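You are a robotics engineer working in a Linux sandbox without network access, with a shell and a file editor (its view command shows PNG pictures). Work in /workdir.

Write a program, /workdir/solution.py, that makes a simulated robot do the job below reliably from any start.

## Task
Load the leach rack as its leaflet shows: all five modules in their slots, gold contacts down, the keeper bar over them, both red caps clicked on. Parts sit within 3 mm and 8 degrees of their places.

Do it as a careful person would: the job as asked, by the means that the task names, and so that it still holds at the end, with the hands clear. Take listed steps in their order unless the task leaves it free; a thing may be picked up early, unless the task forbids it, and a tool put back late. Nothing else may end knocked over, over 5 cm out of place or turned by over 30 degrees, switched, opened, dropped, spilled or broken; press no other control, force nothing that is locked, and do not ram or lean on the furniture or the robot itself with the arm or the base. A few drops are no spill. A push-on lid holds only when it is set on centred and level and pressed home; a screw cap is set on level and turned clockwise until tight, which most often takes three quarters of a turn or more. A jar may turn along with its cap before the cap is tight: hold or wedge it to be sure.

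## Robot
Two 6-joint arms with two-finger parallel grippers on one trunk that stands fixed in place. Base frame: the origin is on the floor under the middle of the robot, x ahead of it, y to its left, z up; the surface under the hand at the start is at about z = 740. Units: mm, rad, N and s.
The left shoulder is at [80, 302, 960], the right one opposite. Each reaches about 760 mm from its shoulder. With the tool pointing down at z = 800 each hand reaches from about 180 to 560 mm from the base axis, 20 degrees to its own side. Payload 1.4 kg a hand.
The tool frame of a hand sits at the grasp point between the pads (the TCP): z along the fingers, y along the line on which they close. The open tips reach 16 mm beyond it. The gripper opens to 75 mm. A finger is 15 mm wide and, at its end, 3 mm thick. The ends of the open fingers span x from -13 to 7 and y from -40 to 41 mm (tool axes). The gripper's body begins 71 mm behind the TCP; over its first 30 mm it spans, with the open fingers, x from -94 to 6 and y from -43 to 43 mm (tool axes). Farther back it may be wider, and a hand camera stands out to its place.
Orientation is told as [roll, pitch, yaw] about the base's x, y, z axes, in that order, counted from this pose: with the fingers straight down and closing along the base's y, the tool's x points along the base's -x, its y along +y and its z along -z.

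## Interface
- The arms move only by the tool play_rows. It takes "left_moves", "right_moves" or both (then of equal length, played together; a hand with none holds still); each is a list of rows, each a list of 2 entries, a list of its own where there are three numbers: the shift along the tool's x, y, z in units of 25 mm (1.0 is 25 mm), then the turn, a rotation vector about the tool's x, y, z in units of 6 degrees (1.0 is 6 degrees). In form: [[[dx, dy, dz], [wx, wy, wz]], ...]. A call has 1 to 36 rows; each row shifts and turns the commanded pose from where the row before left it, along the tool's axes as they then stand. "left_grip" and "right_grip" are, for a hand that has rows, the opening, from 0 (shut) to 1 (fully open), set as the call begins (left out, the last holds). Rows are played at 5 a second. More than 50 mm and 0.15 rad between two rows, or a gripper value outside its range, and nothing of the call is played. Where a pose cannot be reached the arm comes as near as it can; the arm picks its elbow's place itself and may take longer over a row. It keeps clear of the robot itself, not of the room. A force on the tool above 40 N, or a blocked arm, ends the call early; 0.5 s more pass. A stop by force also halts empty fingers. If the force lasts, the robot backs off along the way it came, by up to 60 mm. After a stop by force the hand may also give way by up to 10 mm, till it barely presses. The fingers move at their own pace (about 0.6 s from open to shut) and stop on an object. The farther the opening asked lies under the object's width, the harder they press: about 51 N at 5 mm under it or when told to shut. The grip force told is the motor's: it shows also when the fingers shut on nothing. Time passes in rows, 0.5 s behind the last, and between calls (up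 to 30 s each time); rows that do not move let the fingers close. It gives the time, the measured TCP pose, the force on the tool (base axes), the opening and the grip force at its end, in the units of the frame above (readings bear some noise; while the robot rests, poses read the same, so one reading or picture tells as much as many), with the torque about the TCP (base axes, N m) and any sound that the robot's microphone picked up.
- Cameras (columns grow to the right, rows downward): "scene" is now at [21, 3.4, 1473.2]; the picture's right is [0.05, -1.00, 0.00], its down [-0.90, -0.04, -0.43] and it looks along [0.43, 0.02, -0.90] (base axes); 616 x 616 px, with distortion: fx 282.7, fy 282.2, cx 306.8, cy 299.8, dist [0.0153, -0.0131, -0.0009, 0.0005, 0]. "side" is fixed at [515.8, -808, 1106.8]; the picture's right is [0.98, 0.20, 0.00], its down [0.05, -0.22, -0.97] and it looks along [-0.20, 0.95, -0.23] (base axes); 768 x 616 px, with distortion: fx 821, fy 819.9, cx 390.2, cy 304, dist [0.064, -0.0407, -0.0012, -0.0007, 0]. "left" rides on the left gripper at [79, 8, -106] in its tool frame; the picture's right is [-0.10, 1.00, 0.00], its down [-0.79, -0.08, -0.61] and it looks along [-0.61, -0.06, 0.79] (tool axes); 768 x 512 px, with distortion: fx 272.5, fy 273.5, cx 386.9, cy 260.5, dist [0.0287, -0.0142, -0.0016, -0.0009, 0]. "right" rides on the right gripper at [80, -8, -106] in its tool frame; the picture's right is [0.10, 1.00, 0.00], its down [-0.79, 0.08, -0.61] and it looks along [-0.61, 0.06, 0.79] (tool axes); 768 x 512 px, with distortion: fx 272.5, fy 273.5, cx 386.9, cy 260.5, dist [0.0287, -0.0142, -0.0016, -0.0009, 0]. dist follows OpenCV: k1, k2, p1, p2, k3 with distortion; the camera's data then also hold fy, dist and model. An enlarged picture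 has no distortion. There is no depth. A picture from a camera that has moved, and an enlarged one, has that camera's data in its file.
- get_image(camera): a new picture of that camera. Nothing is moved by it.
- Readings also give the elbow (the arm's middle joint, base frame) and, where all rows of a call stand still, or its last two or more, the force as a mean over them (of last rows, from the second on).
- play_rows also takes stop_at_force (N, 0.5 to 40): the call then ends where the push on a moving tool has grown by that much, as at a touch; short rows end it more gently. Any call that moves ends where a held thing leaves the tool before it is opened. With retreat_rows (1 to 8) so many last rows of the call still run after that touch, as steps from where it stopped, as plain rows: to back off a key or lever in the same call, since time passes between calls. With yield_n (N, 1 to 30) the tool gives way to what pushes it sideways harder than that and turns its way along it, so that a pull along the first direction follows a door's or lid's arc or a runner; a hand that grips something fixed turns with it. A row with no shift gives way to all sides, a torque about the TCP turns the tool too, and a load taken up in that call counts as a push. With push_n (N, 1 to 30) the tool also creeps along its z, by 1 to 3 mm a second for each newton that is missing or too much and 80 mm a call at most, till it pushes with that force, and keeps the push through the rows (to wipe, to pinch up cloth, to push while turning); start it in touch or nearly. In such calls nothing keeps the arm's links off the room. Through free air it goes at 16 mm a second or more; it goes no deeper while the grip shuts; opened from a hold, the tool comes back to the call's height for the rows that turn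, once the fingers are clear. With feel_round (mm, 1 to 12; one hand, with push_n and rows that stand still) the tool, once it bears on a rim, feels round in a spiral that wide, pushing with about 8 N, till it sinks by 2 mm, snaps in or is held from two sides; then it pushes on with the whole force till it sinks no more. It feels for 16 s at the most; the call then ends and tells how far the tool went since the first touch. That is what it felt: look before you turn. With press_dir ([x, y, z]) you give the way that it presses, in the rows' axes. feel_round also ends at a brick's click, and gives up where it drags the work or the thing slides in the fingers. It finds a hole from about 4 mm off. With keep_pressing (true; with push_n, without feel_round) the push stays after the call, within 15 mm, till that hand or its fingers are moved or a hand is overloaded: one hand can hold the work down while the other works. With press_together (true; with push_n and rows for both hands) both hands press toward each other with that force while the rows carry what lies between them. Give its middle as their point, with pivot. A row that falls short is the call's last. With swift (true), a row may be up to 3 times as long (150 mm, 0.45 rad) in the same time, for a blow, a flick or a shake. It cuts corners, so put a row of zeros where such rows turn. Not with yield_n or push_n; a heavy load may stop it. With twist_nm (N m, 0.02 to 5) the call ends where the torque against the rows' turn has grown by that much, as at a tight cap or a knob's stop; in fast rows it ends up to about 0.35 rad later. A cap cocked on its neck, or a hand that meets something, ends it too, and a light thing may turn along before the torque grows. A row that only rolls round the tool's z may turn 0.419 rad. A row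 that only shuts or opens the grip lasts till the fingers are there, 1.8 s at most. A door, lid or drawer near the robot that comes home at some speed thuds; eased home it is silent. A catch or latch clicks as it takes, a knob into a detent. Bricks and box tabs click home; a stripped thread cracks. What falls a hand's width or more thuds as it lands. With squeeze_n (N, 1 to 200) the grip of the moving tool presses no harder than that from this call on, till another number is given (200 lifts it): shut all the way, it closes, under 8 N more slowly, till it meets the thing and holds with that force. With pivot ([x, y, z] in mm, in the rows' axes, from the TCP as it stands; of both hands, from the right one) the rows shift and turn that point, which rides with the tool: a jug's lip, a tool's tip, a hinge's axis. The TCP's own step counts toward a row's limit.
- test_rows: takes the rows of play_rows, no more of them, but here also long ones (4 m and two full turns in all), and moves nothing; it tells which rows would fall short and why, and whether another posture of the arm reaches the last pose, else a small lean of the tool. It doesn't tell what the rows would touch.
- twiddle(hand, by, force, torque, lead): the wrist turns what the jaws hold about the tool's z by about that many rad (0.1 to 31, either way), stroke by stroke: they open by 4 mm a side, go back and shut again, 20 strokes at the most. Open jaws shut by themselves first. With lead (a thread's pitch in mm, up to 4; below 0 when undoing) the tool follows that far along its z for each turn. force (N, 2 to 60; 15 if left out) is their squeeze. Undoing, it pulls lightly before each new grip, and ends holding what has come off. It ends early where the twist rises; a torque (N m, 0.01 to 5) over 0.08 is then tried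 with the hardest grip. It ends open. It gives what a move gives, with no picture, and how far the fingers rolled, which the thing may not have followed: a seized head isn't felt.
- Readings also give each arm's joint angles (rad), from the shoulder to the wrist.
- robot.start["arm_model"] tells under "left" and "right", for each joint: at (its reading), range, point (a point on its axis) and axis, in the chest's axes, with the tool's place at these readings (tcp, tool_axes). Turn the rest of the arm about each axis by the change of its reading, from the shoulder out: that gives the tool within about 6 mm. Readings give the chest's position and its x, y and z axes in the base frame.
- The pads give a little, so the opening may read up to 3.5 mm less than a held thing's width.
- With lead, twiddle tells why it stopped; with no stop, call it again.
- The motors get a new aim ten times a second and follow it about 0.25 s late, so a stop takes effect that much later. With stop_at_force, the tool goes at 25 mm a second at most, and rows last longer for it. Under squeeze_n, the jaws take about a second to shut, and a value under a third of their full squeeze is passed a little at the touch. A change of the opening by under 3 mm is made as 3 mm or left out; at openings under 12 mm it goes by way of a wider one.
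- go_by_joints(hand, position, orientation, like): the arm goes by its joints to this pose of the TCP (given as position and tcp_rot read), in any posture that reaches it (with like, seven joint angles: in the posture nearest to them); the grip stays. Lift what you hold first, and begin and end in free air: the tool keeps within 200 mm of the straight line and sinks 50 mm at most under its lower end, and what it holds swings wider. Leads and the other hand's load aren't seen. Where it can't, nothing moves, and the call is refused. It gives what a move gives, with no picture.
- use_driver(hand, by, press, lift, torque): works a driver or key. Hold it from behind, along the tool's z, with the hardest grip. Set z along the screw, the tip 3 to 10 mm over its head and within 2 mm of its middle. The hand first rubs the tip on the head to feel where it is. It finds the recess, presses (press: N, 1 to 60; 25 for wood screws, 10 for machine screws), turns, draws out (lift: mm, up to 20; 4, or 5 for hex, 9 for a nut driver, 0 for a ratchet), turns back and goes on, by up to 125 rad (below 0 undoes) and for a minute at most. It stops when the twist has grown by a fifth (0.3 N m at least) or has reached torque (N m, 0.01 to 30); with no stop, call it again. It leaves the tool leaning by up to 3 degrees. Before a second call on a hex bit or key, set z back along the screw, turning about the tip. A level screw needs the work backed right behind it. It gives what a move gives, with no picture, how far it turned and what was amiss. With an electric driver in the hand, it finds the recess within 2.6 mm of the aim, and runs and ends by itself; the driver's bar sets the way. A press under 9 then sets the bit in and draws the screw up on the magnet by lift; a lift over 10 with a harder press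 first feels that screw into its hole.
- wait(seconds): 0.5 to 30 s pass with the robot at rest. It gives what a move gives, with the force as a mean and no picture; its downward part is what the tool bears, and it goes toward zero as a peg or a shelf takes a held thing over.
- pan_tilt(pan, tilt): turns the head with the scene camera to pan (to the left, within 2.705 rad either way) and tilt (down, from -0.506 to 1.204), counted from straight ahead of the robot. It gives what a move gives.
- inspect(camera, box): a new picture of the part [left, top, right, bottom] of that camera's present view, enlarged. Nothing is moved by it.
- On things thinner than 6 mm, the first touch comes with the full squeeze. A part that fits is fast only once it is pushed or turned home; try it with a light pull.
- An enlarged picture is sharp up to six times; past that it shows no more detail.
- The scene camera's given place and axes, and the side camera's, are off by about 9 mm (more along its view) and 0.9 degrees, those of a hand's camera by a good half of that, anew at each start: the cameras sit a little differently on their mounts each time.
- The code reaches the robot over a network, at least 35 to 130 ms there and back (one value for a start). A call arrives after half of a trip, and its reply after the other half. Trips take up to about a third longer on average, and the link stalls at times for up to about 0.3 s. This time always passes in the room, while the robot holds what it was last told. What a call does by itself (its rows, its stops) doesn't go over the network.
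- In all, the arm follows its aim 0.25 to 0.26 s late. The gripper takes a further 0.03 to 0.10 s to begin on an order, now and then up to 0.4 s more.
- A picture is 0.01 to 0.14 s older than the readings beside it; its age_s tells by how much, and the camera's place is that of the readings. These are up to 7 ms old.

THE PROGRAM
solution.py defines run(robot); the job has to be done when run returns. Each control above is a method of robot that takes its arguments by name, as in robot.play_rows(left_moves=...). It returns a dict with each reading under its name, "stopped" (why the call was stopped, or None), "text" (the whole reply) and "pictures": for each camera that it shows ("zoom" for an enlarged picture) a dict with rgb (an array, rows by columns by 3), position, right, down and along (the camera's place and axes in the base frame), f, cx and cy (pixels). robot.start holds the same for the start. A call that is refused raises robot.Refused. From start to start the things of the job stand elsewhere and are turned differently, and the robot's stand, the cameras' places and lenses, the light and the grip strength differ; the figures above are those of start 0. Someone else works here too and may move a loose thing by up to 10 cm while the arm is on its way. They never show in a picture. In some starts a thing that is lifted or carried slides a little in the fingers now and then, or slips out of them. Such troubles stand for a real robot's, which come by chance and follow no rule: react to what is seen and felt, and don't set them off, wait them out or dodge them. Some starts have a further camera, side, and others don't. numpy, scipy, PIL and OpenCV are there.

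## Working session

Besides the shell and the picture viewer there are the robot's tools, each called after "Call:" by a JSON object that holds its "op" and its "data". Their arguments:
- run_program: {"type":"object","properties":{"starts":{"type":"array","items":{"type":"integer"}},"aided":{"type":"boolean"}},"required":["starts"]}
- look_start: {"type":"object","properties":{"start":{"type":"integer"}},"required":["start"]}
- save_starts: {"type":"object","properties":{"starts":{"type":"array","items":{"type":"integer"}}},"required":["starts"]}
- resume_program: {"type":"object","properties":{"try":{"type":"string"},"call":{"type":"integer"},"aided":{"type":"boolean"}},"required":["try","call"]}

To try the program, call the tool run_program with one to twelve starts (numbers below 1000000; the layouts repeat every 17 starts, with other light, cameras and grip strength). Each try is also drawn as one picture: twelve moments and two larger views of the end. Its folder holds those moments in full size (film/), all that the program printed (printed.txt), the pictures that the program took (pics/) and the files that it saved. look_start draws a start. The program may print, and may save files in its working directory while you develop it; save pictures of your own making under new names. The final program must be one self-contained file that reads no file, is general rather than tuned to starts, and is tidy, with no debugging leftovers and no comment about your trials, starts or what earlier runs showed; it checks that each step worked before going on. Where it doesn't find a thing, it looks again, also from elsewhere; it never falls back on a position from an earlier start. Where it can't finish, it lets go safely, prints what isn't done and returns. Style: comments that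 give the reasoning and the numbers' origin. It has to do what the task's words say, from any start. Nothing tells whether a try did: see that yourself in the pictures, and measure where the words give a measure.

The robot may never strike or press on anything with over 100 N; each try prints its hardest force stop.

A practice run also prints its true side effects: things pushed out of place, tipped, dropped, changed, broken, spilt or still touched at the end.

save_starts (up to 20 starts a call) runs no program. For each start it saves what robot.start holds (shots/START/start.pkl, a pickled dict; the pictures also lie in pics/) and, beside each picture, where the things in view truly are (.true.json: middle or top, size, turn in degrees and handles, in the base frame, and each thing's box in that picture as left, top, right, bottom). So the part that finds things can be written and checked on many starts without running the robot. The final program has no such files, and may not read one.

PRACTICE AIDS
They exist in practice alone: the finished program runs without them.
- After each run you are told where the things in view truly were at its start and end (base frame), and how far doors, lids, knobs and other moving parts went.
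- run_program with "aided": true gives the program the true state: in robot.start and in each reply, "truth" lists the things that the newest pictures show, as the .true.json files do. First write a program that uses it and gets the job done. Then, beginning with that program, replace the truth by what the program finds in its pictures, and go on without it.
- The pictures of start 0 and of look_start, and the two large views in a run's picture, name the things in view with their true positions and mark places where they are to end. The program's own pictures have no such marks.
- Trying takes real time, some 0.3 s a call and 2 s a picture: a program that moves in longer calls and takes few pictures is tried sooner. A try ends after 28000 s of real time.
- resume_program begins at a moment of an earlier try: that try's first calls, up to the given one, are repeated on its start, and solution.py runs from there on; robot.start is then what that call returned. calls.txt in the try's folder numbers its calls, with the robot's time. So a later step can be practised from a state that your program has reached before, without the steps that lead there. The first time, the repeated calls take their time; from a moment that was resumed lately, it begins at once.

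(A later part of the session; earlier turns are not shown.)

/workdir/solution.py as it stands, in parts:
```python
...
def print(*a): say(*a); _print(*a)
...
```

```bash
cd /workdir && cp final.py solution.py && cp final.py final_049.py && rm -rf src_049 && cp -r src src_049 && python -c "import solution; print('ok')" && md5sum solution.py
```

```text
ok
5440db1b51278db22b64b951e9910532  solution.py
```

Call:
{"op": "run_program", "data": {"starts": [1054,1055,1056,1057,1058,1059,1060,1061,1062,1063,1065,1072]}}

```text
start 1054: the program ran to its end; ended at 377 s after 235 calls; force stops 0; side effects: none; picture: runs/049_start1054/film.png
truly, at the start (base frame, mm): scrap module middle [390.0, 205.0, 764.0], turned 0.0 degrees; laptop scrap module middle [430.0, -60.0, 763.0], turned 0.0 degrees; scrap module middle [390.0, 250.0, 764.0], turned 0.0 degrees; laptop scrap module middle [430.0, -105.0, 763.0], turned 0.0 degrees; scrap module middle [390.0, 295.0, 764.0], turned 0.0 degrees; keeper bar middle [275.0, -80.0, 762.0], turned -7.0 degrees; post cap middle [358.0, -68.0, 756.0], turned 126.0 degrees; post cap middle [308.0, 134.0, 757.0], turned 171.0 degrees; blue scrub top middle [420.0, 535.0, 758.0], its own corners (two of the hem, then the upper outer ends) [[337.0, 731.0, 742.0], [204.0, 380.0, 741.0], [513.0, 314.0, 741.0], [481.0, 813.0, 747.0]], the middle of its top edge [535.0, 535.0, 752.0], 38% lying open; rack kit board middle [390.0, 70.0, 749.0], turned -90.0 degrees; leach rack middle [420.0, 70.0, 776.0], turned -90.0 degrees; green scrub top middle [667.0, 554.0, 757.0], its own corners (two of the hem, then the upper outer ends) [[889.0, 362.0, 742.0], [825.0, 738.0, 742.0], [562.0, 827.0, 747.0], [575.0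, 350.0, 744.0]], the middle of its top edge [552.0, 564.0, 742.0], 37% lying open; leach rack leaflet middle [676.0, 70.0, 873.0], turned -80.0 degrees
truly, at the end (base frame, mm): scrap module middle [464.0, 69.0, 772.0], turned -90.0 degrees; laptop scrap module middle [442.0, 69.0, 772.0], turned -90.0 degrees; scrap module middle [420.0, 70.0, 772.0], turned -90.0 degrees; laptop scrap module middle [398.0, 69.0, 772.0], turned 90.0 degrees; scrap module middle [376.0, 69.0, 772.0], turned -90.0 degrees; keeper bar middle [421.0, 70.0, 802.0], turned 90.0 degrees; post cap middle [488.0, 70.0, 804.0], turned 161.0 degrees; post cap middle [352.0, 70.0, 804.0], turned -134.0 degrees; folded scrub top middle [409.0, -374.0, 769.0], turned -89.0 degrees; blue scrub top middle [420.0, 535.0, 758.0], its own corners (two of the hem, then the upper outer ends) [[337.0, 731.0, 742.0], [204.0, 380.0, 741.0], [512.0, 314.0, 740.0], [481.0, 813.0, 747.0]], the middle of its top edge [535.0, 535.0, 752.0], 38% lying open; folded scrub top middle [426.0, -369.0, 749.0], turned -91.0 degrees; rack kit board middle [390.0, 70.0, 750.0], turned -90.0 degrees; leach rack middle [420.0, 70.0, 777.0], turned -90.0 degrees; green scrub top middle [667.0, 554.0, 757.0], its own corners (two of the hem, then the upper outer ends) [[889.0, 362.0, 742.0], [825.0, 738.0, 742.0], [562.0, 827.0, 747.0], [575.0, 350.0, 744.0]], the middle of its top edge [552.0, 564.0, 742.0], 37% lying open
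Trying again: the cap is not where it was.
The rack is loaded: five modules, the keeper bar and both caps.

start 1055: the program ran to its end; ended at 580 s after 312 calls; force stops 0; side effects: none; picture: runs/049_start1055/film.png
truly, at the start (base frame, mm): scrap module middle [490.0, 55.0, 764.0], turned 0.0 degrees; laptop scrap module middle [530.0, -210.0, 763.0], turned 0.0 degrees; scrap module middle [490.0, 100.0, 764.0], turned 0.0 degrees; laptop scrap module middle [530.0, -255.0, 763.0], turned 0.0 degrees; scrap module middle [490.0, 145.0, 764.0], turned 0.0 degrees; keeper bar middle [344.0, -215.0, 760.0], turned 23.0 degrees; post cap middle [643.0, -286.0, 748.0], turned -87.0 degrees; post cap middle [445.0, -289.0, 756.0], turned -164.0 degrees; blue scrub top middle [520.0, 385.0, 758.0], its own corners (two of the hem, then the upper outer ends) [[437.0, 581.0, 742.0], [304.0, 230.0, 741.0], [613.0, 164.0, 741.0], [581.0, 663.0, 747.0]], the middle of its top edge [635.0, 386.0, 752.0], 38% lying open; folded scrub top middle [509.0, -524.0, 769.0], turned -89.0 degrees; folded scrub top middle [526.0, -519.0, 749.0], turned -91.0 degrees
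truly, at the end (base frame, mm): scrap module middle [564.0, -81.0, 772.0], turned 90.0 degrees; laptop scrap module middle [498.0, -81.0, 772.0], turned 90.0 degrees; scrap module middle [520.0, -79.0, 772.0], turned 90.0 degrees; laptop scrap module middle [542.0, -80.0, 772.0], turned 90.0 degrees; scrap module middle [476.0, -80.0, 772.0], turned -90.0 degrees; keeper bar middle [520.0, -80.0, 802.0], turned -90.0 degrees; post cap middle [452.0, -80.0, 804.0], turned -88.0 degrees; post cap middle [588.0, -80.0, 804.0], turned 120.0 degrees; folded scrub top middle [509.0, -524.0, 769.0], turned -89.0 degrees; folded scrub top middle [526.0, -519.0, 749.0], turned -91.0 degrees; blue scrub top middle [520.0, 385.0, 758.0], its own corners (two of the hem, then the upper outer ends) [[437.0, 581.0, 742.0], [304.0, 230.0, 741.0], [612.0, 164.0, 740.0], [581.0, 663.0, 747.0]], the middle of its top edge [635.0, 386.0, 752.0], 38% lying open
The rack is loaded: five modules, the keeper bar and both caps.

start 1056: the program ran to its end; ended at 375 s after 236 calls; force stops 0; side effects: none; picture: runs/049_start1056/film.png
truly, at the start (base frame, mm): scrap module middle [440.0, 105.0, 764.0], turned 0.0 degrees; laptop scrap module middle [480.0, -160.0, 763.0], turned 0.0 degrees; scrap module middle [440.0, 150.0, 764.0], turned 0.0 degrees; laptop scrap module middle [480.0, -205.0, 763.0], turned 0.0 degrees; scrap module middle [440.0, 195.0, 764.0], turned 0.0 degrees; keeper bar middle [470.0, -262.0, 762.0], turned -90.0 degrees; post cap middle [355.0, 33.0, 757.0], turned 178.0 degrees; post cap middle [321.0, -119.0, 756.0], turned 122.0 degrees; rack kit board middle [440.0, -30.0, 749.0], turned -90.0 degrees; leach rack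 middle [470.0, -30.0, 776.0], turned -90.0 degrees; blue scrub top middle [470.0, 435.0, 758.0], its own corners (two of the hem, then the upper outer ends) [[387.0, 631.0, 742.0], [254.0, 280.0, 741.0], [563.0, 214.0, 741.0], [531.0, 713.0, 747.0]], the middle of its top edge [585.0, 436.0, 752.0], 38% lying open
truly, at the end (base frame, mm): scrap module middle [514.0, -31.0, 772.0], turned 90.0 degrees; laptop scrap module middle [492.0, -31.0, 772.0], turned 90.0 degrees; scrap module middle [470.0, -31.0, 772.0], turned -90.0 degrees; laptop scrap module middle [448.0, -31.0, 772.0], turned 90.0 degrees; scrap module middle [426.0, -31.0, 772.0], turned -90.0 degrees; keeper bar middle [470.0, -31.0, 802.0], turned -90.0 degrees; post cap middle [538.0, -30.0, 804.0], turned -155.0 degrees; post cap middle [402.0, -30.0, 804.0], turned 16.0 degrees; folded scrub top middle [459.0, -474.0, 769.0], turned -89.0 degrees; folded scrub top middle [476.0, -469.0, 749.0], turned -91.0 degrees; blue scrub top middle [470.0, 435.0, 758.0], its own corners (two of the hem, then the upper outer ends) [[387.0, 631.0, 742.0], [254.0, 280.0, 741.0], [561.0, 213.0, 740.0], [531.0, 713.0, 747.0]], the middle of its top edge [585.0, 436.0, 752.0], 38% lying open
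The rack is loaded: five modules, the keeper bar and both caps.

start 1057: the program ran to its end; ended at 476 s after 308 calls; force stops 0; side effects: none; picture: runs/049_start1057/film.png
truly, at the start (base frame, mm): scrap module middle [540.0, 155.0, 764.0], turned 0.0 degrees; laptop scrap module middle [580.0, -110.0, 763.0], turned 0.0 degrees; scrap module middle [540.0, 200.0, 764.0], turned 0.0 degrees; laptop scrap module middle [580.0, -155.0, 763.0], turned 0.0 degrees; scrap module middle [540.0, 245.0, 764.0], turned 0.0 degrees; keeper bar middle [462.0, -157.0, 762.0], turned -50.0 degrees; post cap middle [424.0, -73.0, 756.0], turned 140.0 degrees; post cap middle [669.0, -88.0, 756.0], turned -89.0 degrees; folded scrub top middle [559.0, -424.0, 769.0], turned -89.0 degrees; folded scrub top middle [576.0, -419.0, 749.0], turned -91.0 degrees; blue scrub top middle [570.0, 485.0, 758.0], its own corners (two of the hem, then the upper outer ends) [[487.0, 681.0, 742.0], [354.0, 330.0, 741.0], [663.0, 264.0, 741.0], [631.0, 763.0, 747.0]], the middle of its top edge [685.0, 485.0, 752.0], 38% lying open; rack kit board middle [540.0, 20.0, 749.0], turned -90.0 degrees; leach rack middle [570.0, 20.0, 776.0], turned -90.0 degrees
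truly, at the end (base frame, mm): scrap module middle [578.0, 19.0, 772.0], turned -91.0 degrees; laptop scrap module middle [512.0, 20.0, 772.0], turned 89.0 degrees; scrap module middle [490.0, 21.0, 772.0], turned -91.0 degrees; laptop scrap module middle [556.0, 20.0, 772.0], turned 89.0 degrees; scrap module middle [534.0, 20.0, 772.0], turned -91.0 degrees; keeper bar middle [535.0, 20.0, 802.0], turned -91.0 degrees; post cap middle [602.0, 19.0, 804.0], turned 168.0 degrees; post cap middle [466.0, 22.0, 804.0], turned -116.0 degrees; folded scrub top middle [559.0, -424.0, 769.0], turned -89.0 degrees; blue scrub top middle [570.0, 485.0, 758.0], its own corners (two of the hem, then the upper outer ends) [[487.0, 681.0, 742.0], [354.0, 330.0, 741.0], [662.0, 263.0, 740.0], [631.0, 763.0, 747.0]], the middle of its top edge [685.0, 485.0, 752.0], 38% lying open; folded scrub top middle [576.0, -419.0, 749.0], turned -91.0 degrees
The rack is loaded: five modules, the keeper bar and both caps.

start 1058: the program ran to its end; ended at 387 s after 223 calls; force stops 0; side effects: none; picture: runs/049_start1058/film.png
truly, at the start (base frame, mm): scrap module middle [440.0, 155.0, 764.0], turned 0.0 degrees; laptop scrap module middle [480.0, -110.0, 763.0], turned 0.0 degrees; scrap module middle [440.0, 200.0, 764.0], turned 0.0 degrees; laptop scrap module middle [480.0, -155.0, 763.0], turned 0.0 degrees; scrap module middle [440.0, 245.0, 764.0], turned 0.0 degrees; keeper bar middle [440.0, -208.0, 762.0], turned 86.0 degrees; post cap middle [402.0, -157.0, 756.0], turned 174.0 degrees; post cap middle [308.0, -21.0, 756.0], turned 44.0 degrees; folded scrub top middle [459.0, -424.0, 769.0], turned -89.0 degrees; folded scrub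 top middle [476.0, -419.0, 749.0], turned -91.0 degrees; rack kit board middle [440.0, 20.0, 749.0], turned -90.0 degrees; leach rack middle [470.0, 20.0, 776.0], turned -90.0 degrees; blue scrub top middle [470.0, 485.0, 758.0], its own corners (two of the hem, then the upper outer ends) [[387.0, 681.0, 742.0], [254.0, 330.0, 741.0], [562.0, 264.0, 741.0], [531.0, 763.0, 747.0]], the middle of its top edge [585.0, 486.0, 752.0], 38% lying open
truly, at the end (base frame, mm): scrap module middle [514.0, 19.0, 771.0], turned -90.0 degrees; laptop scrap module middle [492.0, 20.0, 771.0], turned 90.0 degrees; scrap module middle [470.0, 20.0, 771.0], turned -90.0 degrees; laptop scrap module middle [448.0, 20.0, 771.0], turned 90.0 degrees; scrap module middle [426.0, 20.0, 771.0], turned -90.0 degrees; keeper bar middle [470.0, 20.0, 801.0], turned 90.0 degrees; post cap middle [402.0, 20.0, 804.0], turned -120.0 degrees; post cap middle [538.0, 20.0, 804.0], turned 149.0 degrees; folded scrub top middle [459.0, -424.0, 769.0], turned -89.0 degrees; folded scrub top middle [476.0, -419.0, 749.0], turned -91.0 degrees; blue scrub top middle [470.0, 485.0, 758.0], its own corners (two of the hem, then the upper outer ends) [[387.0, 681.0, 742.0], [254.0, 330.0, 741.0], [562.0, 264.0, 740.0], [531.0, 763.0, 747.0]], the middle of its top edge [585.0, 486.0, 752.0], 38% lying open
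The rack is loaded: five modules, the keeper bar and both caps.

start 1059: the program ran to its end; ended at 364 s after 208 calls; force stops 0; side effects: none; picture: runs/049_start1059/film.png
truly, at the start (base frame, mm): scrap module middle [490.0, 55.0, 764.0], turned 0.0 degrees; laptop scrap module middle [530.0, -210.0, 763.0], turned 0.0 degrees; scrap module middle [490.0, 100.0, 764.0], turned 0.0 degrees; laptop scrap module middle [530.0, -255.0, 763.0], turned 0.0 degrees; scrap module middle [490.0, 145.0, 764.0], turned 0.0 degrees; keeper bar middle [520.0, -312.0, 762.0], turned -90.0 degrees; post cap middle [361.0, -302.0, 756.0], turned -145.0 degrees; post cap middle [414.0, -37.0, 757.0], turned 154.0 degrees; folded scrub top middle [509.0, -524.0, 769.0], turned -89.0 degrees; folded scrub top middle [526.0, -519.0, 749.0], turned -91.0 degrees; blue scrub top middle [520.0, 385.0, 758.0], its own corners (two of the hem, then the upper outer ends) [[437.0, 581.0, 742.0], [304.0, 230.0, 741.0], [613.0, 164.0, 741.0], [581.0, 663.0, 747.0]], the middle of its top edge [635.0, 385.0, 752.0], 38% lying open
truly, at the end (base frame, mm): scrap module middle [564.0, -81.0, 772.0], turned 90.0 degrees; laptop scrap module middle [498.0, -81.0, 772.0], turned 90.0 degrees; scrap module middle [520.0, -81.0, 772.0], turned 90.0 degrees; laptop scrap module middle [542.0, -80.0, 772.0], turned 90.0 degrees; scrap module middle [476.0, -81.0, 772.0], turned -90.0 degrees; keeper bar middle [520.0, -81.0, 802.0], turned -90.0 degrees; post cap middle [452.0, -80.0, 804.0], turned 174.0 degrees; post cap middle [588.0, -80.0, 804.0], turned -175.0 degrees; folded scrub top middle [509.0, -524.0, 769.0], turned -89.0 degrees; blue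 scrub top middle [520.0, 385.0, 758.0], its own corners (two of the hem, then the upper outer ends) [[437.0, 581.0, 742.0], [304.0, 230.0, 741.0], [613.0, 164.0, 740.0], [581.0, 663.0, 747.0]], the middle of its top edge [635.0, 385.0, 752.0], 38% lying open; folded scrub top middle [526.0, -519.0, 749.0], turned -91.0 degrees
The rack is loaded: five modules, the keeper bar and both caps.

start 1060: the program ran to its end; ended at 328 s after 199 calls; force stops 0; side effects: none; picture: runs/049_start1060/film.png
truly, at the start (base frame, mm): scrap module middle [390.0, 55.0, 764.0], turned 0.0 degrees; laptop scrap module middle [430.0, -210.0, 763.0], turned 0.0 degrees; scrap module middle [390.0, 100.0, 764.0], turned 0.0 degrees; laptop scrap module middle [430.0, -255.0, 763.0], turned 0.0 degrees; scrap module middle [390.0, 145.0, 764.0], turned 0.0 degrees; keeper bar middle [420.0, -312.0, 762.0], turned -90.0 degrees; post cap middle [307.0, -83.0, 756.0], turned -99.0 degrees; post cap middle [492.0, 23.0, 757.0], turned 171.0 degrees; blue scrub top middle [420.0, 385.0, 758.0], its own corners (two of the hem, then the upper outer ends) [[337.0, 581.0, 742.0], [204.0, 230.0, 741.0], [513.0, 164.0, 741.0], [481.0, 663.0, 747.0]], the middle of its top edge [535.0, 385.0, 752.0], 38% lying open; rack kit board middle [390.0, -80.0, 749.0], turned -90.0 degrees; leach rack middle [420.0, -80.0, 776.0], turned -90.0 degrees; green scrub top middle [667.0, 404.0, 757.0], its own corners (two of the hem, then the upper outer ends) [[889.0, 212.0, 742.0], [825.0, 588.0, 742.0], [562.0, 677.0, 747.0], [575.0, 200.0, 744.0]], the middle of its top edge [552.0, 414.0, 742.0], 37% lying open; leach rack leaflet middle [691.0, -43.0, 873.0],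 turned -91.0 degrees
truly, at the end (base frame, mm): scrap module middle [464.0, -80.0, 771.0], turned 90.0 degrees; laptop scrap module middle [442.0, -80.0, 771.0], turned 90.0 degrees; scrap module middle [420.0, -80.0, 771.0], turned 90.0 degrees; laptop scrap module middle [398.0, -80.0, 771.0], turned 90.0 degrees; scrap module middle [377.0, -80.0, 771.0], turned -90.0 degrees; keeper bar middle [420.0, -80.0, 801.0], turned -90.0 degrees; post cap middle [352.0, -80.0, 804.0], turned -157.0 degrees; post cap middle [488.0, -80.0, 804.0], turned 169.0 degrees; folded scrub top middle [409.0, -524.0, 769.0], turned -89.0 degrees; folded scrub top middle [426.0, -519.0, 749.0], turned -91.0 degrees; blue scrub top middle [420.0, 385.0, 758.0], its own corners (two of the hem, then the upper outer ends) [[337.0, 581.0, 742.0], [204.0, 230.0, 741.0], [511.0, 163.0, 740.0], [481.0, 663.0, 747.0]], the middle of its top edge [535.0, 385.0, 752.0], 38% lying open; rack kit board middle [390.0, -80.0, 749.0], turned -90.0 degrees; leach rack middle [420.0, -80.0, 776.0], turned -90.0 degrees
The rack is loaded: five modules, the keeper bar and both caps.

start 1061: the program ran to its end; ended at 362 s after 218 calls; force stops 0; side effects: none; picture: runs/049_start1061/film.png
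truly, at the start (base frame, mm): scrap module middle [390.0, 55.0, 764.0], turned 0.0 degrees; laptop scrap module middle [430.0, -210.0, 763.0], turned 0.0 degrees; scrap module middle [390.0, 100.0, 764.0], turned 0.0 degrees; laptop scrap module middle [430.0, -255.0, 763.0], turned 0.0 degrees; scrap module middle [390.0, 145.0, 764.0], turned 0.0 degrees; keeper bar middle [420.0, -312.0, 762.0], turned -90.0 degrees; post cap middle [512.0, 20.0, 757.0], turned 178.0 degrees; post cap middle [305.0, 2.0, 757.0], turned 110.0 degrees; rack kit board middle [390.0, -80.0, 749.0], turned -90.0 degrees; leach rack middle [420.0, -80.0, 776.0], turned -90.0 degrees; blue scrub top middle [420.0, 385.0, 758.0], its own corners (two of the hem, then the upper outer ends) [[337.0, 581.0, 742.0], [204.0, 230.0, 741.0], [513.0, 164.0, 741.0], [481.0, 663.0, 747.0]], the middle of its top edge [535.0, 385.0, 752.0], 38% lying open; leach rack leaflet middle [641.0, -70.0, 873.0], turned -89.0 degrees
truly, at the end (base frame, mm): scrap module middle [464.0, -81.0, 772.0], turned 90.0 degrees; laptop scrap module middle [442.0, -81.0, 772.0], turned 90.0 degrees; scrap module middle [420.0, -81.0, 772.0], turned 90.0 degrees; laptop scrap module middle [398.0, -81.0, 772.0], turned 90.0 degrees; scrap module middle [377.0, -81.0, 772.0], turned -90.0 degrees; keeper bar middle [421.0, -80.0, 802.0], turned -90.0 degrees; post cap middle [352.0, -80.0, 804.0], turned 174.0 degrees; post cap middle [488.0, -80.0, 804.0], turned 109.0 degrees; blue scrub top middle [420.0, 385.0, 758.0], its own corners (two of the hem, then the upper outer ends) [[337.0, 581.0, 742.0], [204.0, 230.0, 741.0], [512.0, 163.0, 740.0], [481.0, 663.0, 747.0]], the middle of its top edge [535.0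, 385.0, 752.0], 38% lying open; folded scrub top middle [409.0, -524.0, 769.0], turned -89.0 degrees; folded scrub top middle [426.0, -519.0, 749.0], turned -91.0 degrees; green scrub top middle [667.0, 404.0, 757.0], its own corners (two of the hem, then the upper outer ends) [[889.0, 212.0, 742.0], [825.0, 588.0, 742.0], [562.0, 677.0, 747.0], [575.0, 200.0, 744.0]], the middle of its top edge [552.0, 414.0, 742.0], 37% lying open; rack kit board middle [390.0, -80.0, 750.0], turned -90.0 degrees; leach rack middle [420.0, -80.0, 777.0], turned -90.0 degrees
Trying again: the right arm was stopped: stopped in row 5 (right hand): the held thing left the tool; the commanded pose is now the measured one.
The rack is loaded: five modules, the keeper bar and both caps.

start 1062: the program ran to its end; ended at 340 s after 204 calls; force stops 0; side effects: none; picture: runs/049_start1062/film.png
truly, at the start (base frame, mm): scrap module middle [440.0, 205.0, 764.0], turned 0.0 degrees; laptop scrap module middle [480.0, -60.0, 763.0], turned 0.0 degrees; scrap module middle [440.0, 250.0, 764.0], turned 0.0 degrees; laptop scrap module middle [480.0, -105.0, 763.0], turned 0.0 degrees; scrap module middle [440.0, 295.0, 764.0], turned 0.0 degrees; keeper bar middle [303.0, 108.0, 762.0], turned -139.0 degrees; post cap middle [539.0, 208.0, 757.0], turned 136.0 degrees; post cap middle [565.0, -58.0, 756.0], turned 44.0 degrees; folded scrub top middle [459.0, -374.0, 769.0], turned -89.0 degrees; folded scrub top middle [476.0, -369.0, 749.0], turned -91.0 degrees; blue scrub top middle [470.0, 535.0, 758.0], its own corners (two of the hem, then the upper outer ends) [[387.0, 731.0, 742.0], [254.0, 380.0, 741.0], [563.0, 314.0, 741.0], [531.0, 813.0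, 747.0]], the middle of its top edge [585.0, 535.0, 752.0], 38% lying open; rack kit board middle [440.0, 70.0, 749.0], turned -90.0 degrees; leach rack middle [470.0, 70.0, 776.0], turned -90.0 degrees
truly, at the end (base frame, mm): scrap module middle [514.0, 69.0, 772.0], turned -90.0 degrees; laptop scrap module middle [493.0, 70.0, 772.0], turned -90.0 degrees; scrap module middle [470.0, 70.0, 772.0], turned -90.0 degrees; laptop scrap module middle [449.0, 70.0, 772.0], turned 90.0 degrees; scrap module middle [427.0, 69.0, 772.0], turned -90.0 degrees; keeper bar middle [471.0, 70.0, 802.0], turned -90.0 degrees; post cap middle [538.0, 70.0, 804.0], turned 115.0 degrees; post cap middle [402.0, 70.0, 804.0], turned 107.0 degrees; folded scrub top middle [459.0, -374.0, 769.0], turned -89.0 degrees; blue scrub top middle [470.0, 535.0, 758.0], its own corners (two of the hem, then the upper outer ends) [[387.0, 731.0, 742.0], [254.0, 380.0, 741.0], [562.0, 313.0, 740.0], [531.0, 813.0, 747.0]], the middle of its top edge [585.0, 535.0, 752.0], 38% lying open; folded scrub top middle [476.0, -369.0, 749.0], turned -91.0 degrees
The rack is loaded: five modules, the keeper bar and both caps.

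start 1063: the program ran to its end; ended at 377 s after 221 calls; force stops 0; side effects: none; picture: runs/049_start1063/film.png
truly, at the start (base frame, mm): scrap module middle [440.0, 155.0, 764.0], turned 0.0 degrees; laptop scrap module middle [480.0, -110.0, 763.0], turned 0.0 degrees; scrap module middle [440.0, 200.0, 764.0], turned 0.0 degrees; laptop scrap module middle [480.0, -155.0, 763.0], turned 0.0 degrees; scrap module middle [440.0, 245.0, 764.0], turned 0.0 degrees; keeper bar middle [470.0, -212.0, 762.0], turned -90.0 degrees; post cap middle [346.0, 58.0, 757.0], turned 60.0 degrees; post cap middle [359.0, 8.0, 756.0], turned -62.0 degrees; rack kit board middle [440.0, 20.0, 749.0], turned -90.0 degrees; leach rack middle [470.0, 20.0, 776.0], turned -90.0 degrees; blue scrub top middle [470.0, 485.0, 758.0], its own corners (two of the hem, then the upper outer ends) [[387.0, 681.0, 742.0], [254.0, 330.0, 741.0], [563.0, 264.0, 741.0], [531.0, 763.0, 747.0]], the middle of its top edge [585.0, 486.0, 752.0], 38% lying open
truly, at the end (base frame, mm): scrap module middle [514.0, 20.0, 771.0], turned -90.0 degrees; laptop scrap module middle [492.0, 20.0, 771.0], turned 90.0 degrees; scrap module middle [470.0, 20.0, 771.0], turned -90.0 degrees; laptop scrap module middle [448.0, 21.0, 771.0], turned 90.0 degrees; scrap module middle [426.0, 19.0, 771.0], turned -90.0 degrees; keeper bar middle [470.0, 19.0, 801.0], turned -90.0 degrees; post cap middle [402.0, 20.0, 804.0], turned 130.0 degrees; post cap middle [538.0, 20.0, 804.0], turned -87.0 degrees; folded scrub top middle [459.0, -424.0, 769.0], turned -89.0 degrees; blue scrub top middle [470.0, 485.0, 758.0], its own corners (two of the hem, then the upper outer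 ends) [[387.0, 681.0, 742.0], [254.0, 330.0, 741.0], [562.0, 264.0, 740.0], [531.0, 763.0, 747.0]], the middle of its top edge [585.0, 486.0, 752.0], 38% lying open; folded scrub top middle [476.0, -419.0, 749.0], turned -91.0 degrees
The rack is loaded: five modules, the keeper bar and both caps.

start 1065: the program ran to its end; ended at 382 s after 228 calls; force stops 0; side effects: none; picture: runs/049_start1065/film.png
truly, at the start (base frame, mm): scrap module middle [490.0, 105.0, 764.0], turned 0.0 degrees; laptop scrap module middle [530.0, -160.0, 763.0], turned 0.0 degrees; scrap module middle [490.0, 150.0, 764.0], turned 0.0 degrees; laptop scrap module middle [530.0, -205.0, 763.0], turned 0.0 degrees; scrap module middle [490.0, 195.0, 764.0], turned 0.0 degrees; keeper bar middle [356.0, -128.0, 762.0], turned 15.0 degrees; post cap middle [457.0, -200.0, 756.0], turned 125.0 degrees; post cap middle [340.0, -261.0, 748.0], turned -123.0 degrees; folded scrub top middle [509.0, -474.0, 769.0], turned -89.0 degrees; folded scrub top middle [526.0, -469.0, 749.0], turned -91.0 degrees; rack kit board middle [490.0, -30.0, 749.0], turned -90.0 degrees; leach rack middle [520.0, -30.0, 776.0], turned -90.0 degrees; blue scrub top middle [520.0, 435.0, 758.0], its own corners (two of the hem, then the upper outer ends) [[437.0, 631.0, 742.0], [304.0, 280.0, 741.0], [612.0, 214.0, 741.0], [581.0, 713.0, 747.0]], the middle of its top edge [635.0, 436.0, 752.0], 38% lying open
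truly, at the end (base frame, mm): scrap module middle [531.0, -33.0, 771.0], turned -90.0 degrees; laptop scrap module middle [465.0, -33.0, 771.0], turned 90.0 degrees; scrap module middle [487.0, -33.0, 771.0], turned -90.0 degrees; laptop scrap module middle [509.0, -32.0, 771.0], turned 90.0 degrees; scrap module middle [443.0, -33.0, 771.0], turned -90.0 degrees; keeper bar middle [487.0, -33.0, 801.0], turned -90.0 degrees; post cap middle [555.0, -32.0, 804.0], turned 44.0 degrees; post cap middle [419.0, -33.0, 804.0], turned -72.0 degrees; folded scrub top middle [509.0, -474.0, 769.0], turned -89.0 degrees; blue scrub top middle [520.0, 435.0, 758.0], its own corners (two of the hem, then the upper outer ends) [[437.0, 631.0, 742.0], [304.0, 280.0, 741.0], [612.0, 214.0, 740.0], [581.0, 713.0, 747.0]], the middle of its top edge [635.0, 436.0, 752.0], 38% lying open; folded scrub top middle [526.0, -469.0, 749.0], turned -91.0 degrees
The rack is loaded: five modules, the keeper bar and both caps.

start 1072: the program ran to its end; ended at 544 s after 285 calls; force stops 0; side effects: none; picture: runs/049_start1072/film.png
truly, at the start (base frame, mm): scrap module middle [490.0, 55.0, 764.0], turned 0.0 degrees; laptop scrap module middle [530.0, -210.0, 763.0], turned 0.0 degrees; scrap module middle [490.0, 100.0, 764.0], turned 0.0 degrees; laptop scrap module middle [530.0, -255.0, 763.0], turned 0.0 degrees; scrap module middle [490.0, 145.0, 764.0], turned 0.0 degrees; keeper bar middle [344.0, -215.0, 760.0], turned 23.0 degrees; post cap middle [643.0, -286.0, 748.0], turned -87.0 degrees; post cap middle [445.0, -289.0, 756.0], turned -164.0 degrees; rack kit board middle [490.0, -80.0, 749.0], turned -90.0 degrees; folded scrub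 top middle [509.0, -524.0, 769.0], turned -89.0 degrees; leach rack middle [520.0, -80.0, 776.0], turned -90.0 degrees; folded scrub top middle [526.0, -519.0, 749.0], turned -91.0 degrees; blue scrub top middle [520.0, 385.0, 758.0], its own corners (two of the hem, then the upper outer ends) [[437.0, 581.0, 742.0], [304.0, 230.0, 741.0], [613.0, 164.0, 741.0], [581.0, 663.0, 747.0]], the middle of its top edge [635.0, 386.0, 752.0], 38% lying open
truly, at the end (base frame, mm): scrap module middle [564.0, -79.0, 771.0], turned 90.0 degrees; laptop scrap module middle [498.0, -80.0, 771.0], turned 90.0 degrees; scrap module middle [520.0, -81.0, 771.0], turned 90.0 degrees; laptop scrap module middle [542.0, -81.0, 771.0], turned 90.0 degrees; scrap module middle [476.0, -81.0, 771.0], turned -90.0 degrees; keeper bar middle [521.0, -80.0, 801.0], turned -90.0 degrees; post cap middle [452.0, -80.0, 804.0], turned -25.0 degrees; post cap middle [588.0, -80.0, 804.0], turned 133.0 degrees; folded scrub top middle [509.0, -524.0, 769.0], turned -89.0 degrees; folded scrub top middle [526.0, -519.0, 749.0], turned -91.0 degrees; blue scrub top middle [520.0, 385.0, 758.0], its own corners (two of the hem, then the upper outer ends) [[437.0, 581.0, 742.0], [304.0, 230.0, 741.0], [612.0, 164.0, 740.0], [581.0, 663.0, 747.0]], the middle of its top edge [635.0, 386.0, 752.0], 38% lying open
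The rack is loaded: five modules, the keeper bar and both caps.
```

View /workdir/runs/049_start1061/film.png

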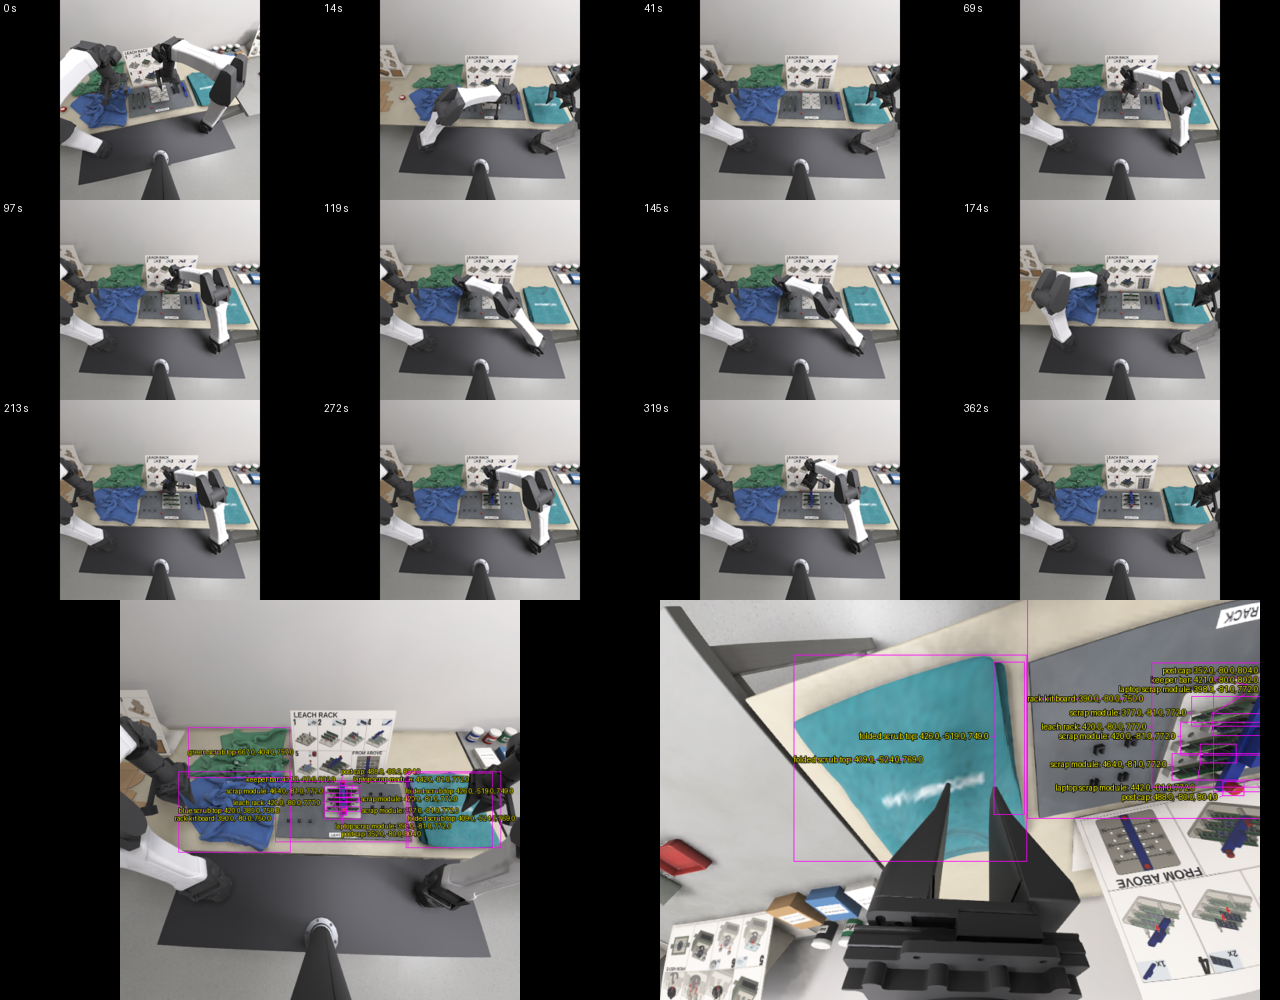

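```bash
cd /workdir && grep -n -i "left the tool\|thud\|stopped" runs/049_start1061/calls.txt | cut -c1-260 | head; cat runs/049_start1061/printed.txt; ls runs/049_start1061; sed -n 520,790p final.py
```

```text
Trying again: the right arm was stopped: stopped in row 5 (right hand): the held thing left the tool; the commanded pose is now the measured one.
The rack is loaded: five modules, the keeper bar and both caps.
calls.txt
film
film.png
pics
printed.txt
solution.py
# ---------------------------------------------------------------- arms

JOINTS = [0, 1, 3, 4, 5, 6]     # the third of the seven listed joints is a dummy


class Chain:
    """Kinematics of one arm, from the start's arm_model."""

    def __init__(self, model, chest):
        self.zero = np.array(model["at"])[JOINTS]
        self.low, self.high = np.array(model["range"])[JOINTS].T
        self.low[2] = 0.2       # keeps the elbow from straightening, where the arm's aim is ill defined
        self.points = apply(chest, np.array(model["point"])[JOINTS])
        self.axes = unit(np.array(model["axis"])[JOINTS]) @ chest[:3, :3].T
        self.tool = chest @ frame(model["tcp"], Rotation.from_matrix(np.array(model["tool_axes"]).T).as_matrix())

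    def links(self, q):
        """The tool's pose, and a point on each joint's axis with that axis."""
        pose, points, axes = np.eye(4), [], []
        for point, axis, angle in zip(self.points, self.axes, q - self.zero):
            points.append(pose[:3, :3] @ point + pose[:3, 3])
            axes.append(pose[:3, :3] @ axis)
            turn = rot(axis * angle)
            pose = pose @ frame(point - turn @ point, turn)
        return pose @ self.tool, np.array(points), np.array(axes)

    def pose(self, q):
        return self.links(q)[0]

    def jacobian(self, q):
        pose, points, axes = self.links(q)
        return pose, np.vstack([np.cross(axes, pose[:3, 3] - points).T, axes.T])

    def solve(self, goal, q):
        """Joint angles for that pose by damped steps from q, and the error left in mm."""
        weight, left = np.array([1, 1, 1, 200, 200, 200.0]), np.inf
        for _ in range(40):
            pose, jacobian = self.jacobian(q)
            error = np.r_[goal[:3, 3] - pose[:3, 3], rotvec(goal[:3, :3] @ pose[:3, :3].T)] * weight
            before, left = left, np.linalg.norm(error)
            if left < 0.005 or left > 0.99 * before:       # there, or up against a joint's limit
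                break
            jacobian *= weight[:, None]
            step = np.linalg.solve(jacobian.T @ jacobian + np.eye(6) * (1 + 5 * left), jacobian.T @ error)
            q = np.clip(q + step * min(1, 0.4 / np.abs(step).max()), self.low, self.high)
        return q, left


# A joint comes to rest this far short of its aim (rad), on the side that it came from.
FRICTION_LAG = np.array([0.005, 0.018, 0.009, 0.009, 0.009, 0.007])
STIFFNESS = np.array([80, 80, 80, 10, 10, 10.0])    # N m per rad, from the joints' give under a push
ROW_MM, ROW_RAD = 40.0, 0.13    # under the limits of a row, 50 mm and 0.15 rad


class Link:
    """The robot's controls, with a count of the sounds heard and the sides whose commanded pose is uncertain."""

    def __init__(self, robot):
        self.robot = robot
        self.sounds, self.out_of_step = collections.Counter(), set()

    def call(self, control, **arguments):
        reply = getattr(self.robot, control)(**arguments)
        for line in reply.get("text", "").splitlines():
            if line.startswith("heard"):
                self.sounds.update(re.findall(r"\w+", line))
        return reply

    def picture(self, camera, box=None):
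        if box is None:
            return self.call("get_image", camera=camera)["pictures"][camera]
        return self.call("inspect", camera=camera, box=box)["pictures"]["zoom"]


class Arm:
    """One arm. Poses are true ones: the motors' angles plus offsets found with the hand camera."""

    def __init__(self, link, side):
        self.link, self.side = link, side
        self.sign = 1 if side == "left" else -1
        start = link.robot.start
        chest = frame(start["chest position"], Rotation.from_matrix(np.array(start["chest axes"]).T).as_matrix())
        self.chain = Chain(start["arm_model"][side], chest)
        self.offsets = np.zeros(6)
        self.mount = MOUNTS[side]
        self.lens = View(start["pictures"][side], self.mount)
        self.lag = {1: FRICTION_LAG.copy(), -1: -FRICTION_LAG}      # by the side a joint comes from
        self.take_reading(start)
        self.wanted, self.aim, self.sides = self.motors, self.motors, np.ones(6)
        self.command = self.chain.pose(self.aim)

    def take_reading(self, reply):
        self.reply = reply
        turn = Rotation.from_euler("xyz", reply[self.side + "_tcp_rot"]).as_matrix() @ pointing_down(0, 0)
        read = frame(reply[self.side + "_position"], turn)
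        self.motors = self.chain.solve(read, np.array(reply[self.side + "_joint angles"])[JOINTS])[0]
        self.opening = reply[self.side + "_grip_width"]

    @property
    def pose(self):
        return self.chain.pose(self.motors + self.offsets)

    @property
    def hand(self):
        return gripper(round(self.opening)), self.pose

    def angles(self, goal):
        """Motor angles that truly put the tool there."""
        q, error = self.chain.solve(goal, self.chain.zero)
        if error > 3:
            q, error = self.chain.solve(goal, self.motors + self.offsets)
        if error > 3:
            raise Trouble(f"the {self.side} arm does not reach {goal[:3, 3].round()}")
        return q - self.offsets

    def play(self, aims, opening=None):
        """Play rows through these motor angles; long legs are cut into rows of allowed length."""
        rows, rest = [], []
        for number, aim in enumerate(aims, 1):
            count = 1
            while True:
                poses = [self.command] + [self.chain.pose(q) for q in np.linspace(self.aim, aim, count + 1)[1:]]
                steps = np.array([gap(a, b) for a, b in zip(poses, poses[1:])])
                excess = max(np.linalg.norm(steps[:, :3], axis=1).max() / ROW_MM,
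                             np.linalg.norm(steps[:, 3:], axis=1).max() / ROW_RAD)
                if excess <= 1:
                    break
                count = int(count * excess) + 1
            rows += [[list(step[:3] / 25), list(step[3:] / (6 * DEG))] for step in steps]
            rest += [aims[number:]] * count
            self.aim, self.command = np.array(aim), poses[-1]
        grip = {} if opening is None else {self.side + "_grip": opening / FULL_OPENING}
        for first in range(0, len(rows), 36):
            self.take_reading(self.link.call("play_rows", **{self.side + "_moves": rows[first:first + 36]}, **grip))
            # Near full stretch a row may fall short. That ends the call, too, but the way may go on from there.
            short = re.search(r"out of reach.*?row (\d+)", self.reply["text"])
            if self.reply["stopped"] or short:
                self.aim, self.command = self.motors, self.chain.pose(self.motors)
                self.link.out_of_step.update(("left", "right"))
                if not self.reply["stopped"]:
                    return self.play(rest[first + int(short[1]) - 1], opening)
                self.wanted = self.motors
                return False
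        return True

    def get_in_step(self):
        """Rows are steps from the commanded pose, which a stop leaves uncertain in both arms; this sets it anew."""
        if self.side in self.link.out_of_step:
            turn = Rotation.from_matrix(self.command[:3, :3] @ pointing_down(0, 0).T)
            try:
                self.take_reading(self.link.call(
                    "go_by_joints", hand=self.side, position=list(self.command[:3, 3]),
                    orientation=list(turn.as_euler("xyz")), like=list(np.insert(self.aim, 2, 0))))
            except self.link.robot.Refused:
                return      # the learnt lags take up the few millimetres that are left
            if not self.reply["stopped"]:
                self.link.out_of_step.remove(self.side)

    def follow(self, path, opening=None):
        """Go through these motor angles, aiming beyond each by the lag that friction will cause."""
        aims, last = [], self.wanted
        for q in path:
            sides = np.where(np.abs(q - last) > 0.002, np.sign(last - q), self.sides)
            if (sides != self.sides).any():
                self.sides = sides
                aims.append(last - self.lags())
            aims.append(q - self.lags())
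            last = q
        self.wanted = last
        if not self.play(aims + aims[-1:], opening):
            raise Trouble(f"the {self.side} arm was stopped: {self.reply['stopped']}")

    def lags(self):
        return np.where(self.sides > 0, self.lag[1], self.lag[-1])

    def grip(self, opening):
        self.play([self.aim], opening)

    def line(self, start, shift, count):
        """Motor angles along a straight shift from the angles start, in count legs."""
        pose, path = self.chain.pose(start + self.offsets), [start + self.offsets]
        for part in np.arange(1, count + 1) / count:
            path.append(self.chain.solve(shifted(pose, shift * part), path[-1])[0])
        return [q - self.offsets for q in path[1:]]

    def slide(self, shift, step=12.0):
        self.follow(self.line(self.wanted, shift, int(np.linalg.norm(shift) / step) + 1))

    def crossing(self, end, height):
        """Motor angles for the way up to that height, across, and down to the angles end."""
        def raised(q):
            rise = height - self.chain.pose(q + self.offsets)[2, 3]
            return [q] + (self.line(q, Z * rise, int(rise / 20) + 1) if rise > 1 else [])

        up, down = raised(self.wanted), raised(end)
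        count = int(np.abs(down[-1] - up[-1]).max() / 0.1) + 2
        across = [raised(q)[-1] for q in np.linspace(up[-1], down[-1], count)[1:-1]]
        return up[1:] + across + down[::-1]

    def approach(self, goal, run_up=30.0, height=None, opening=None):
        """Come down on the goal so that every joint arrives on the move and from a known side."""
        end = self.angles(goal)
        lead = self.line(end, Z * run_up, 1)[0] - end
        # Joints that a plain descent hardly turns get a run of their own, early in the descent.
        extra = np.where(lead < -0.002, -1, 1) * np.maximum(FRICTION_LAG + 0.016 - np.abs(lead), 0)
        top = end + lead + extra
        height = height or self.chain.pose(top + self.offsets)[2, 3]
        self.follow(self.crossing(top, height)
                    + [end + lead * 2 / 3 + extra / 2, end + lead / 3 + extra / 6, end], opening)
        for side in (1, -1):
            self.lag[side] += np.where(self.sides == side, 0.3 * np.clip(self.motors - end, -0.01, 0.01), 0)

    def press(self, force):
        """Aim so far beyond the present pose that the joints' springs push straight down with this force."""
        jacobian = self.chain.jacobian(self.wanted + self.offsets)[1]
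        give = -force * jacobian[2] / 1000 / STIFFNESS
        if not self.play([self.wanted - self.lags() + give] * 2):
            raise Trouble(f"the {self.side} arm was stopped: {self.reply['stopped']}")

    def picture(self, points=None):
        """A view from the hand camera, enlarged round these points if any are given."""
        box = None if points is None else zoom_box(self.lens, self.pose @ self.mount, points, 3)
        picture = self.link.picture(self.side, box)
        return View(picture, self.pose @ self.mount, [self.hand])


def zoom_box(lens, pose, points, most):
    """A box round the points with the picture's proportions, enlarging so many times at the most."""
    pixels = np.clip(lens.pixels(points, pose), 0, lens.size)
    low, high = pixels.min(0), pixels.max(0)
    size = lens.size * np.clip(((high - low) / lens.size).max(), 1 / most, 1)
    corner = np.clip((low + high - size) / 2, 0, lens.size - size)
    return [int(v) for v in np.r_[corner, corner + size]]


class Head:
    """The scene camera, turned once toward the work and then left still."""

    def __init__(self, link):
        self.link = link
        self.error = np.eye(4)

    def turn_to(self, point):
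        toward = point - np.array(self.link.robot.start["pictures"]["scene"]["position"])
        tilt = np.arctan2(-toward[2], np.hypot(*toward[:2]))
        self.link.call("pan_tilt", pan=float(np.arctan2(toward[1], toward[0])), tilt=float(min(tilt, 1.2)))
        picture = self.link.picture("scene")
        self.lens = View(picture, given_pose(picture))

    def picture(self, points):
        picture = self.link.picture("scene", zoom_box(self.lens, self.lens.pose @ self.error, points, 6))
        return View(picture, given_pose(picture) @ self.error)


def square(middle, half):
    return np.asarray(middle) + np.array([[1, 1, 0], [1, -1, 0], [-1, 1, 0], [-1, -1, 0]]) * half


# ---------------------------------------------------------------- finding things

def blobs(shape, view, z):
    """Level poses at height z for each whole patch of the shape's tint that has about its length."""
    image = view.tinted(shape.tint)
    scale = view.scale(view.on_plane(view.size / 2, z))[0]
    poses = []
    for threshold, thinnest in shape.patches:
        mask = cv2.morphologyEx((image > threshold).astype(np.uint8), cv2.MORPH_CLOSE, disc(4 * scale))
        mask = cv2.morphologyEx(mask, cv2.MORPH_OPEN, disc(thinnest * scale))
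        for contour in cv2.findContours(mask, cv2.RETR_LIST, cv2.CHAIN_APPROX_NONE)[0]:
            if len(contour) < shape.size[0] * scale or not view.inside(contour[:, 0], 0).all():
                continue
```

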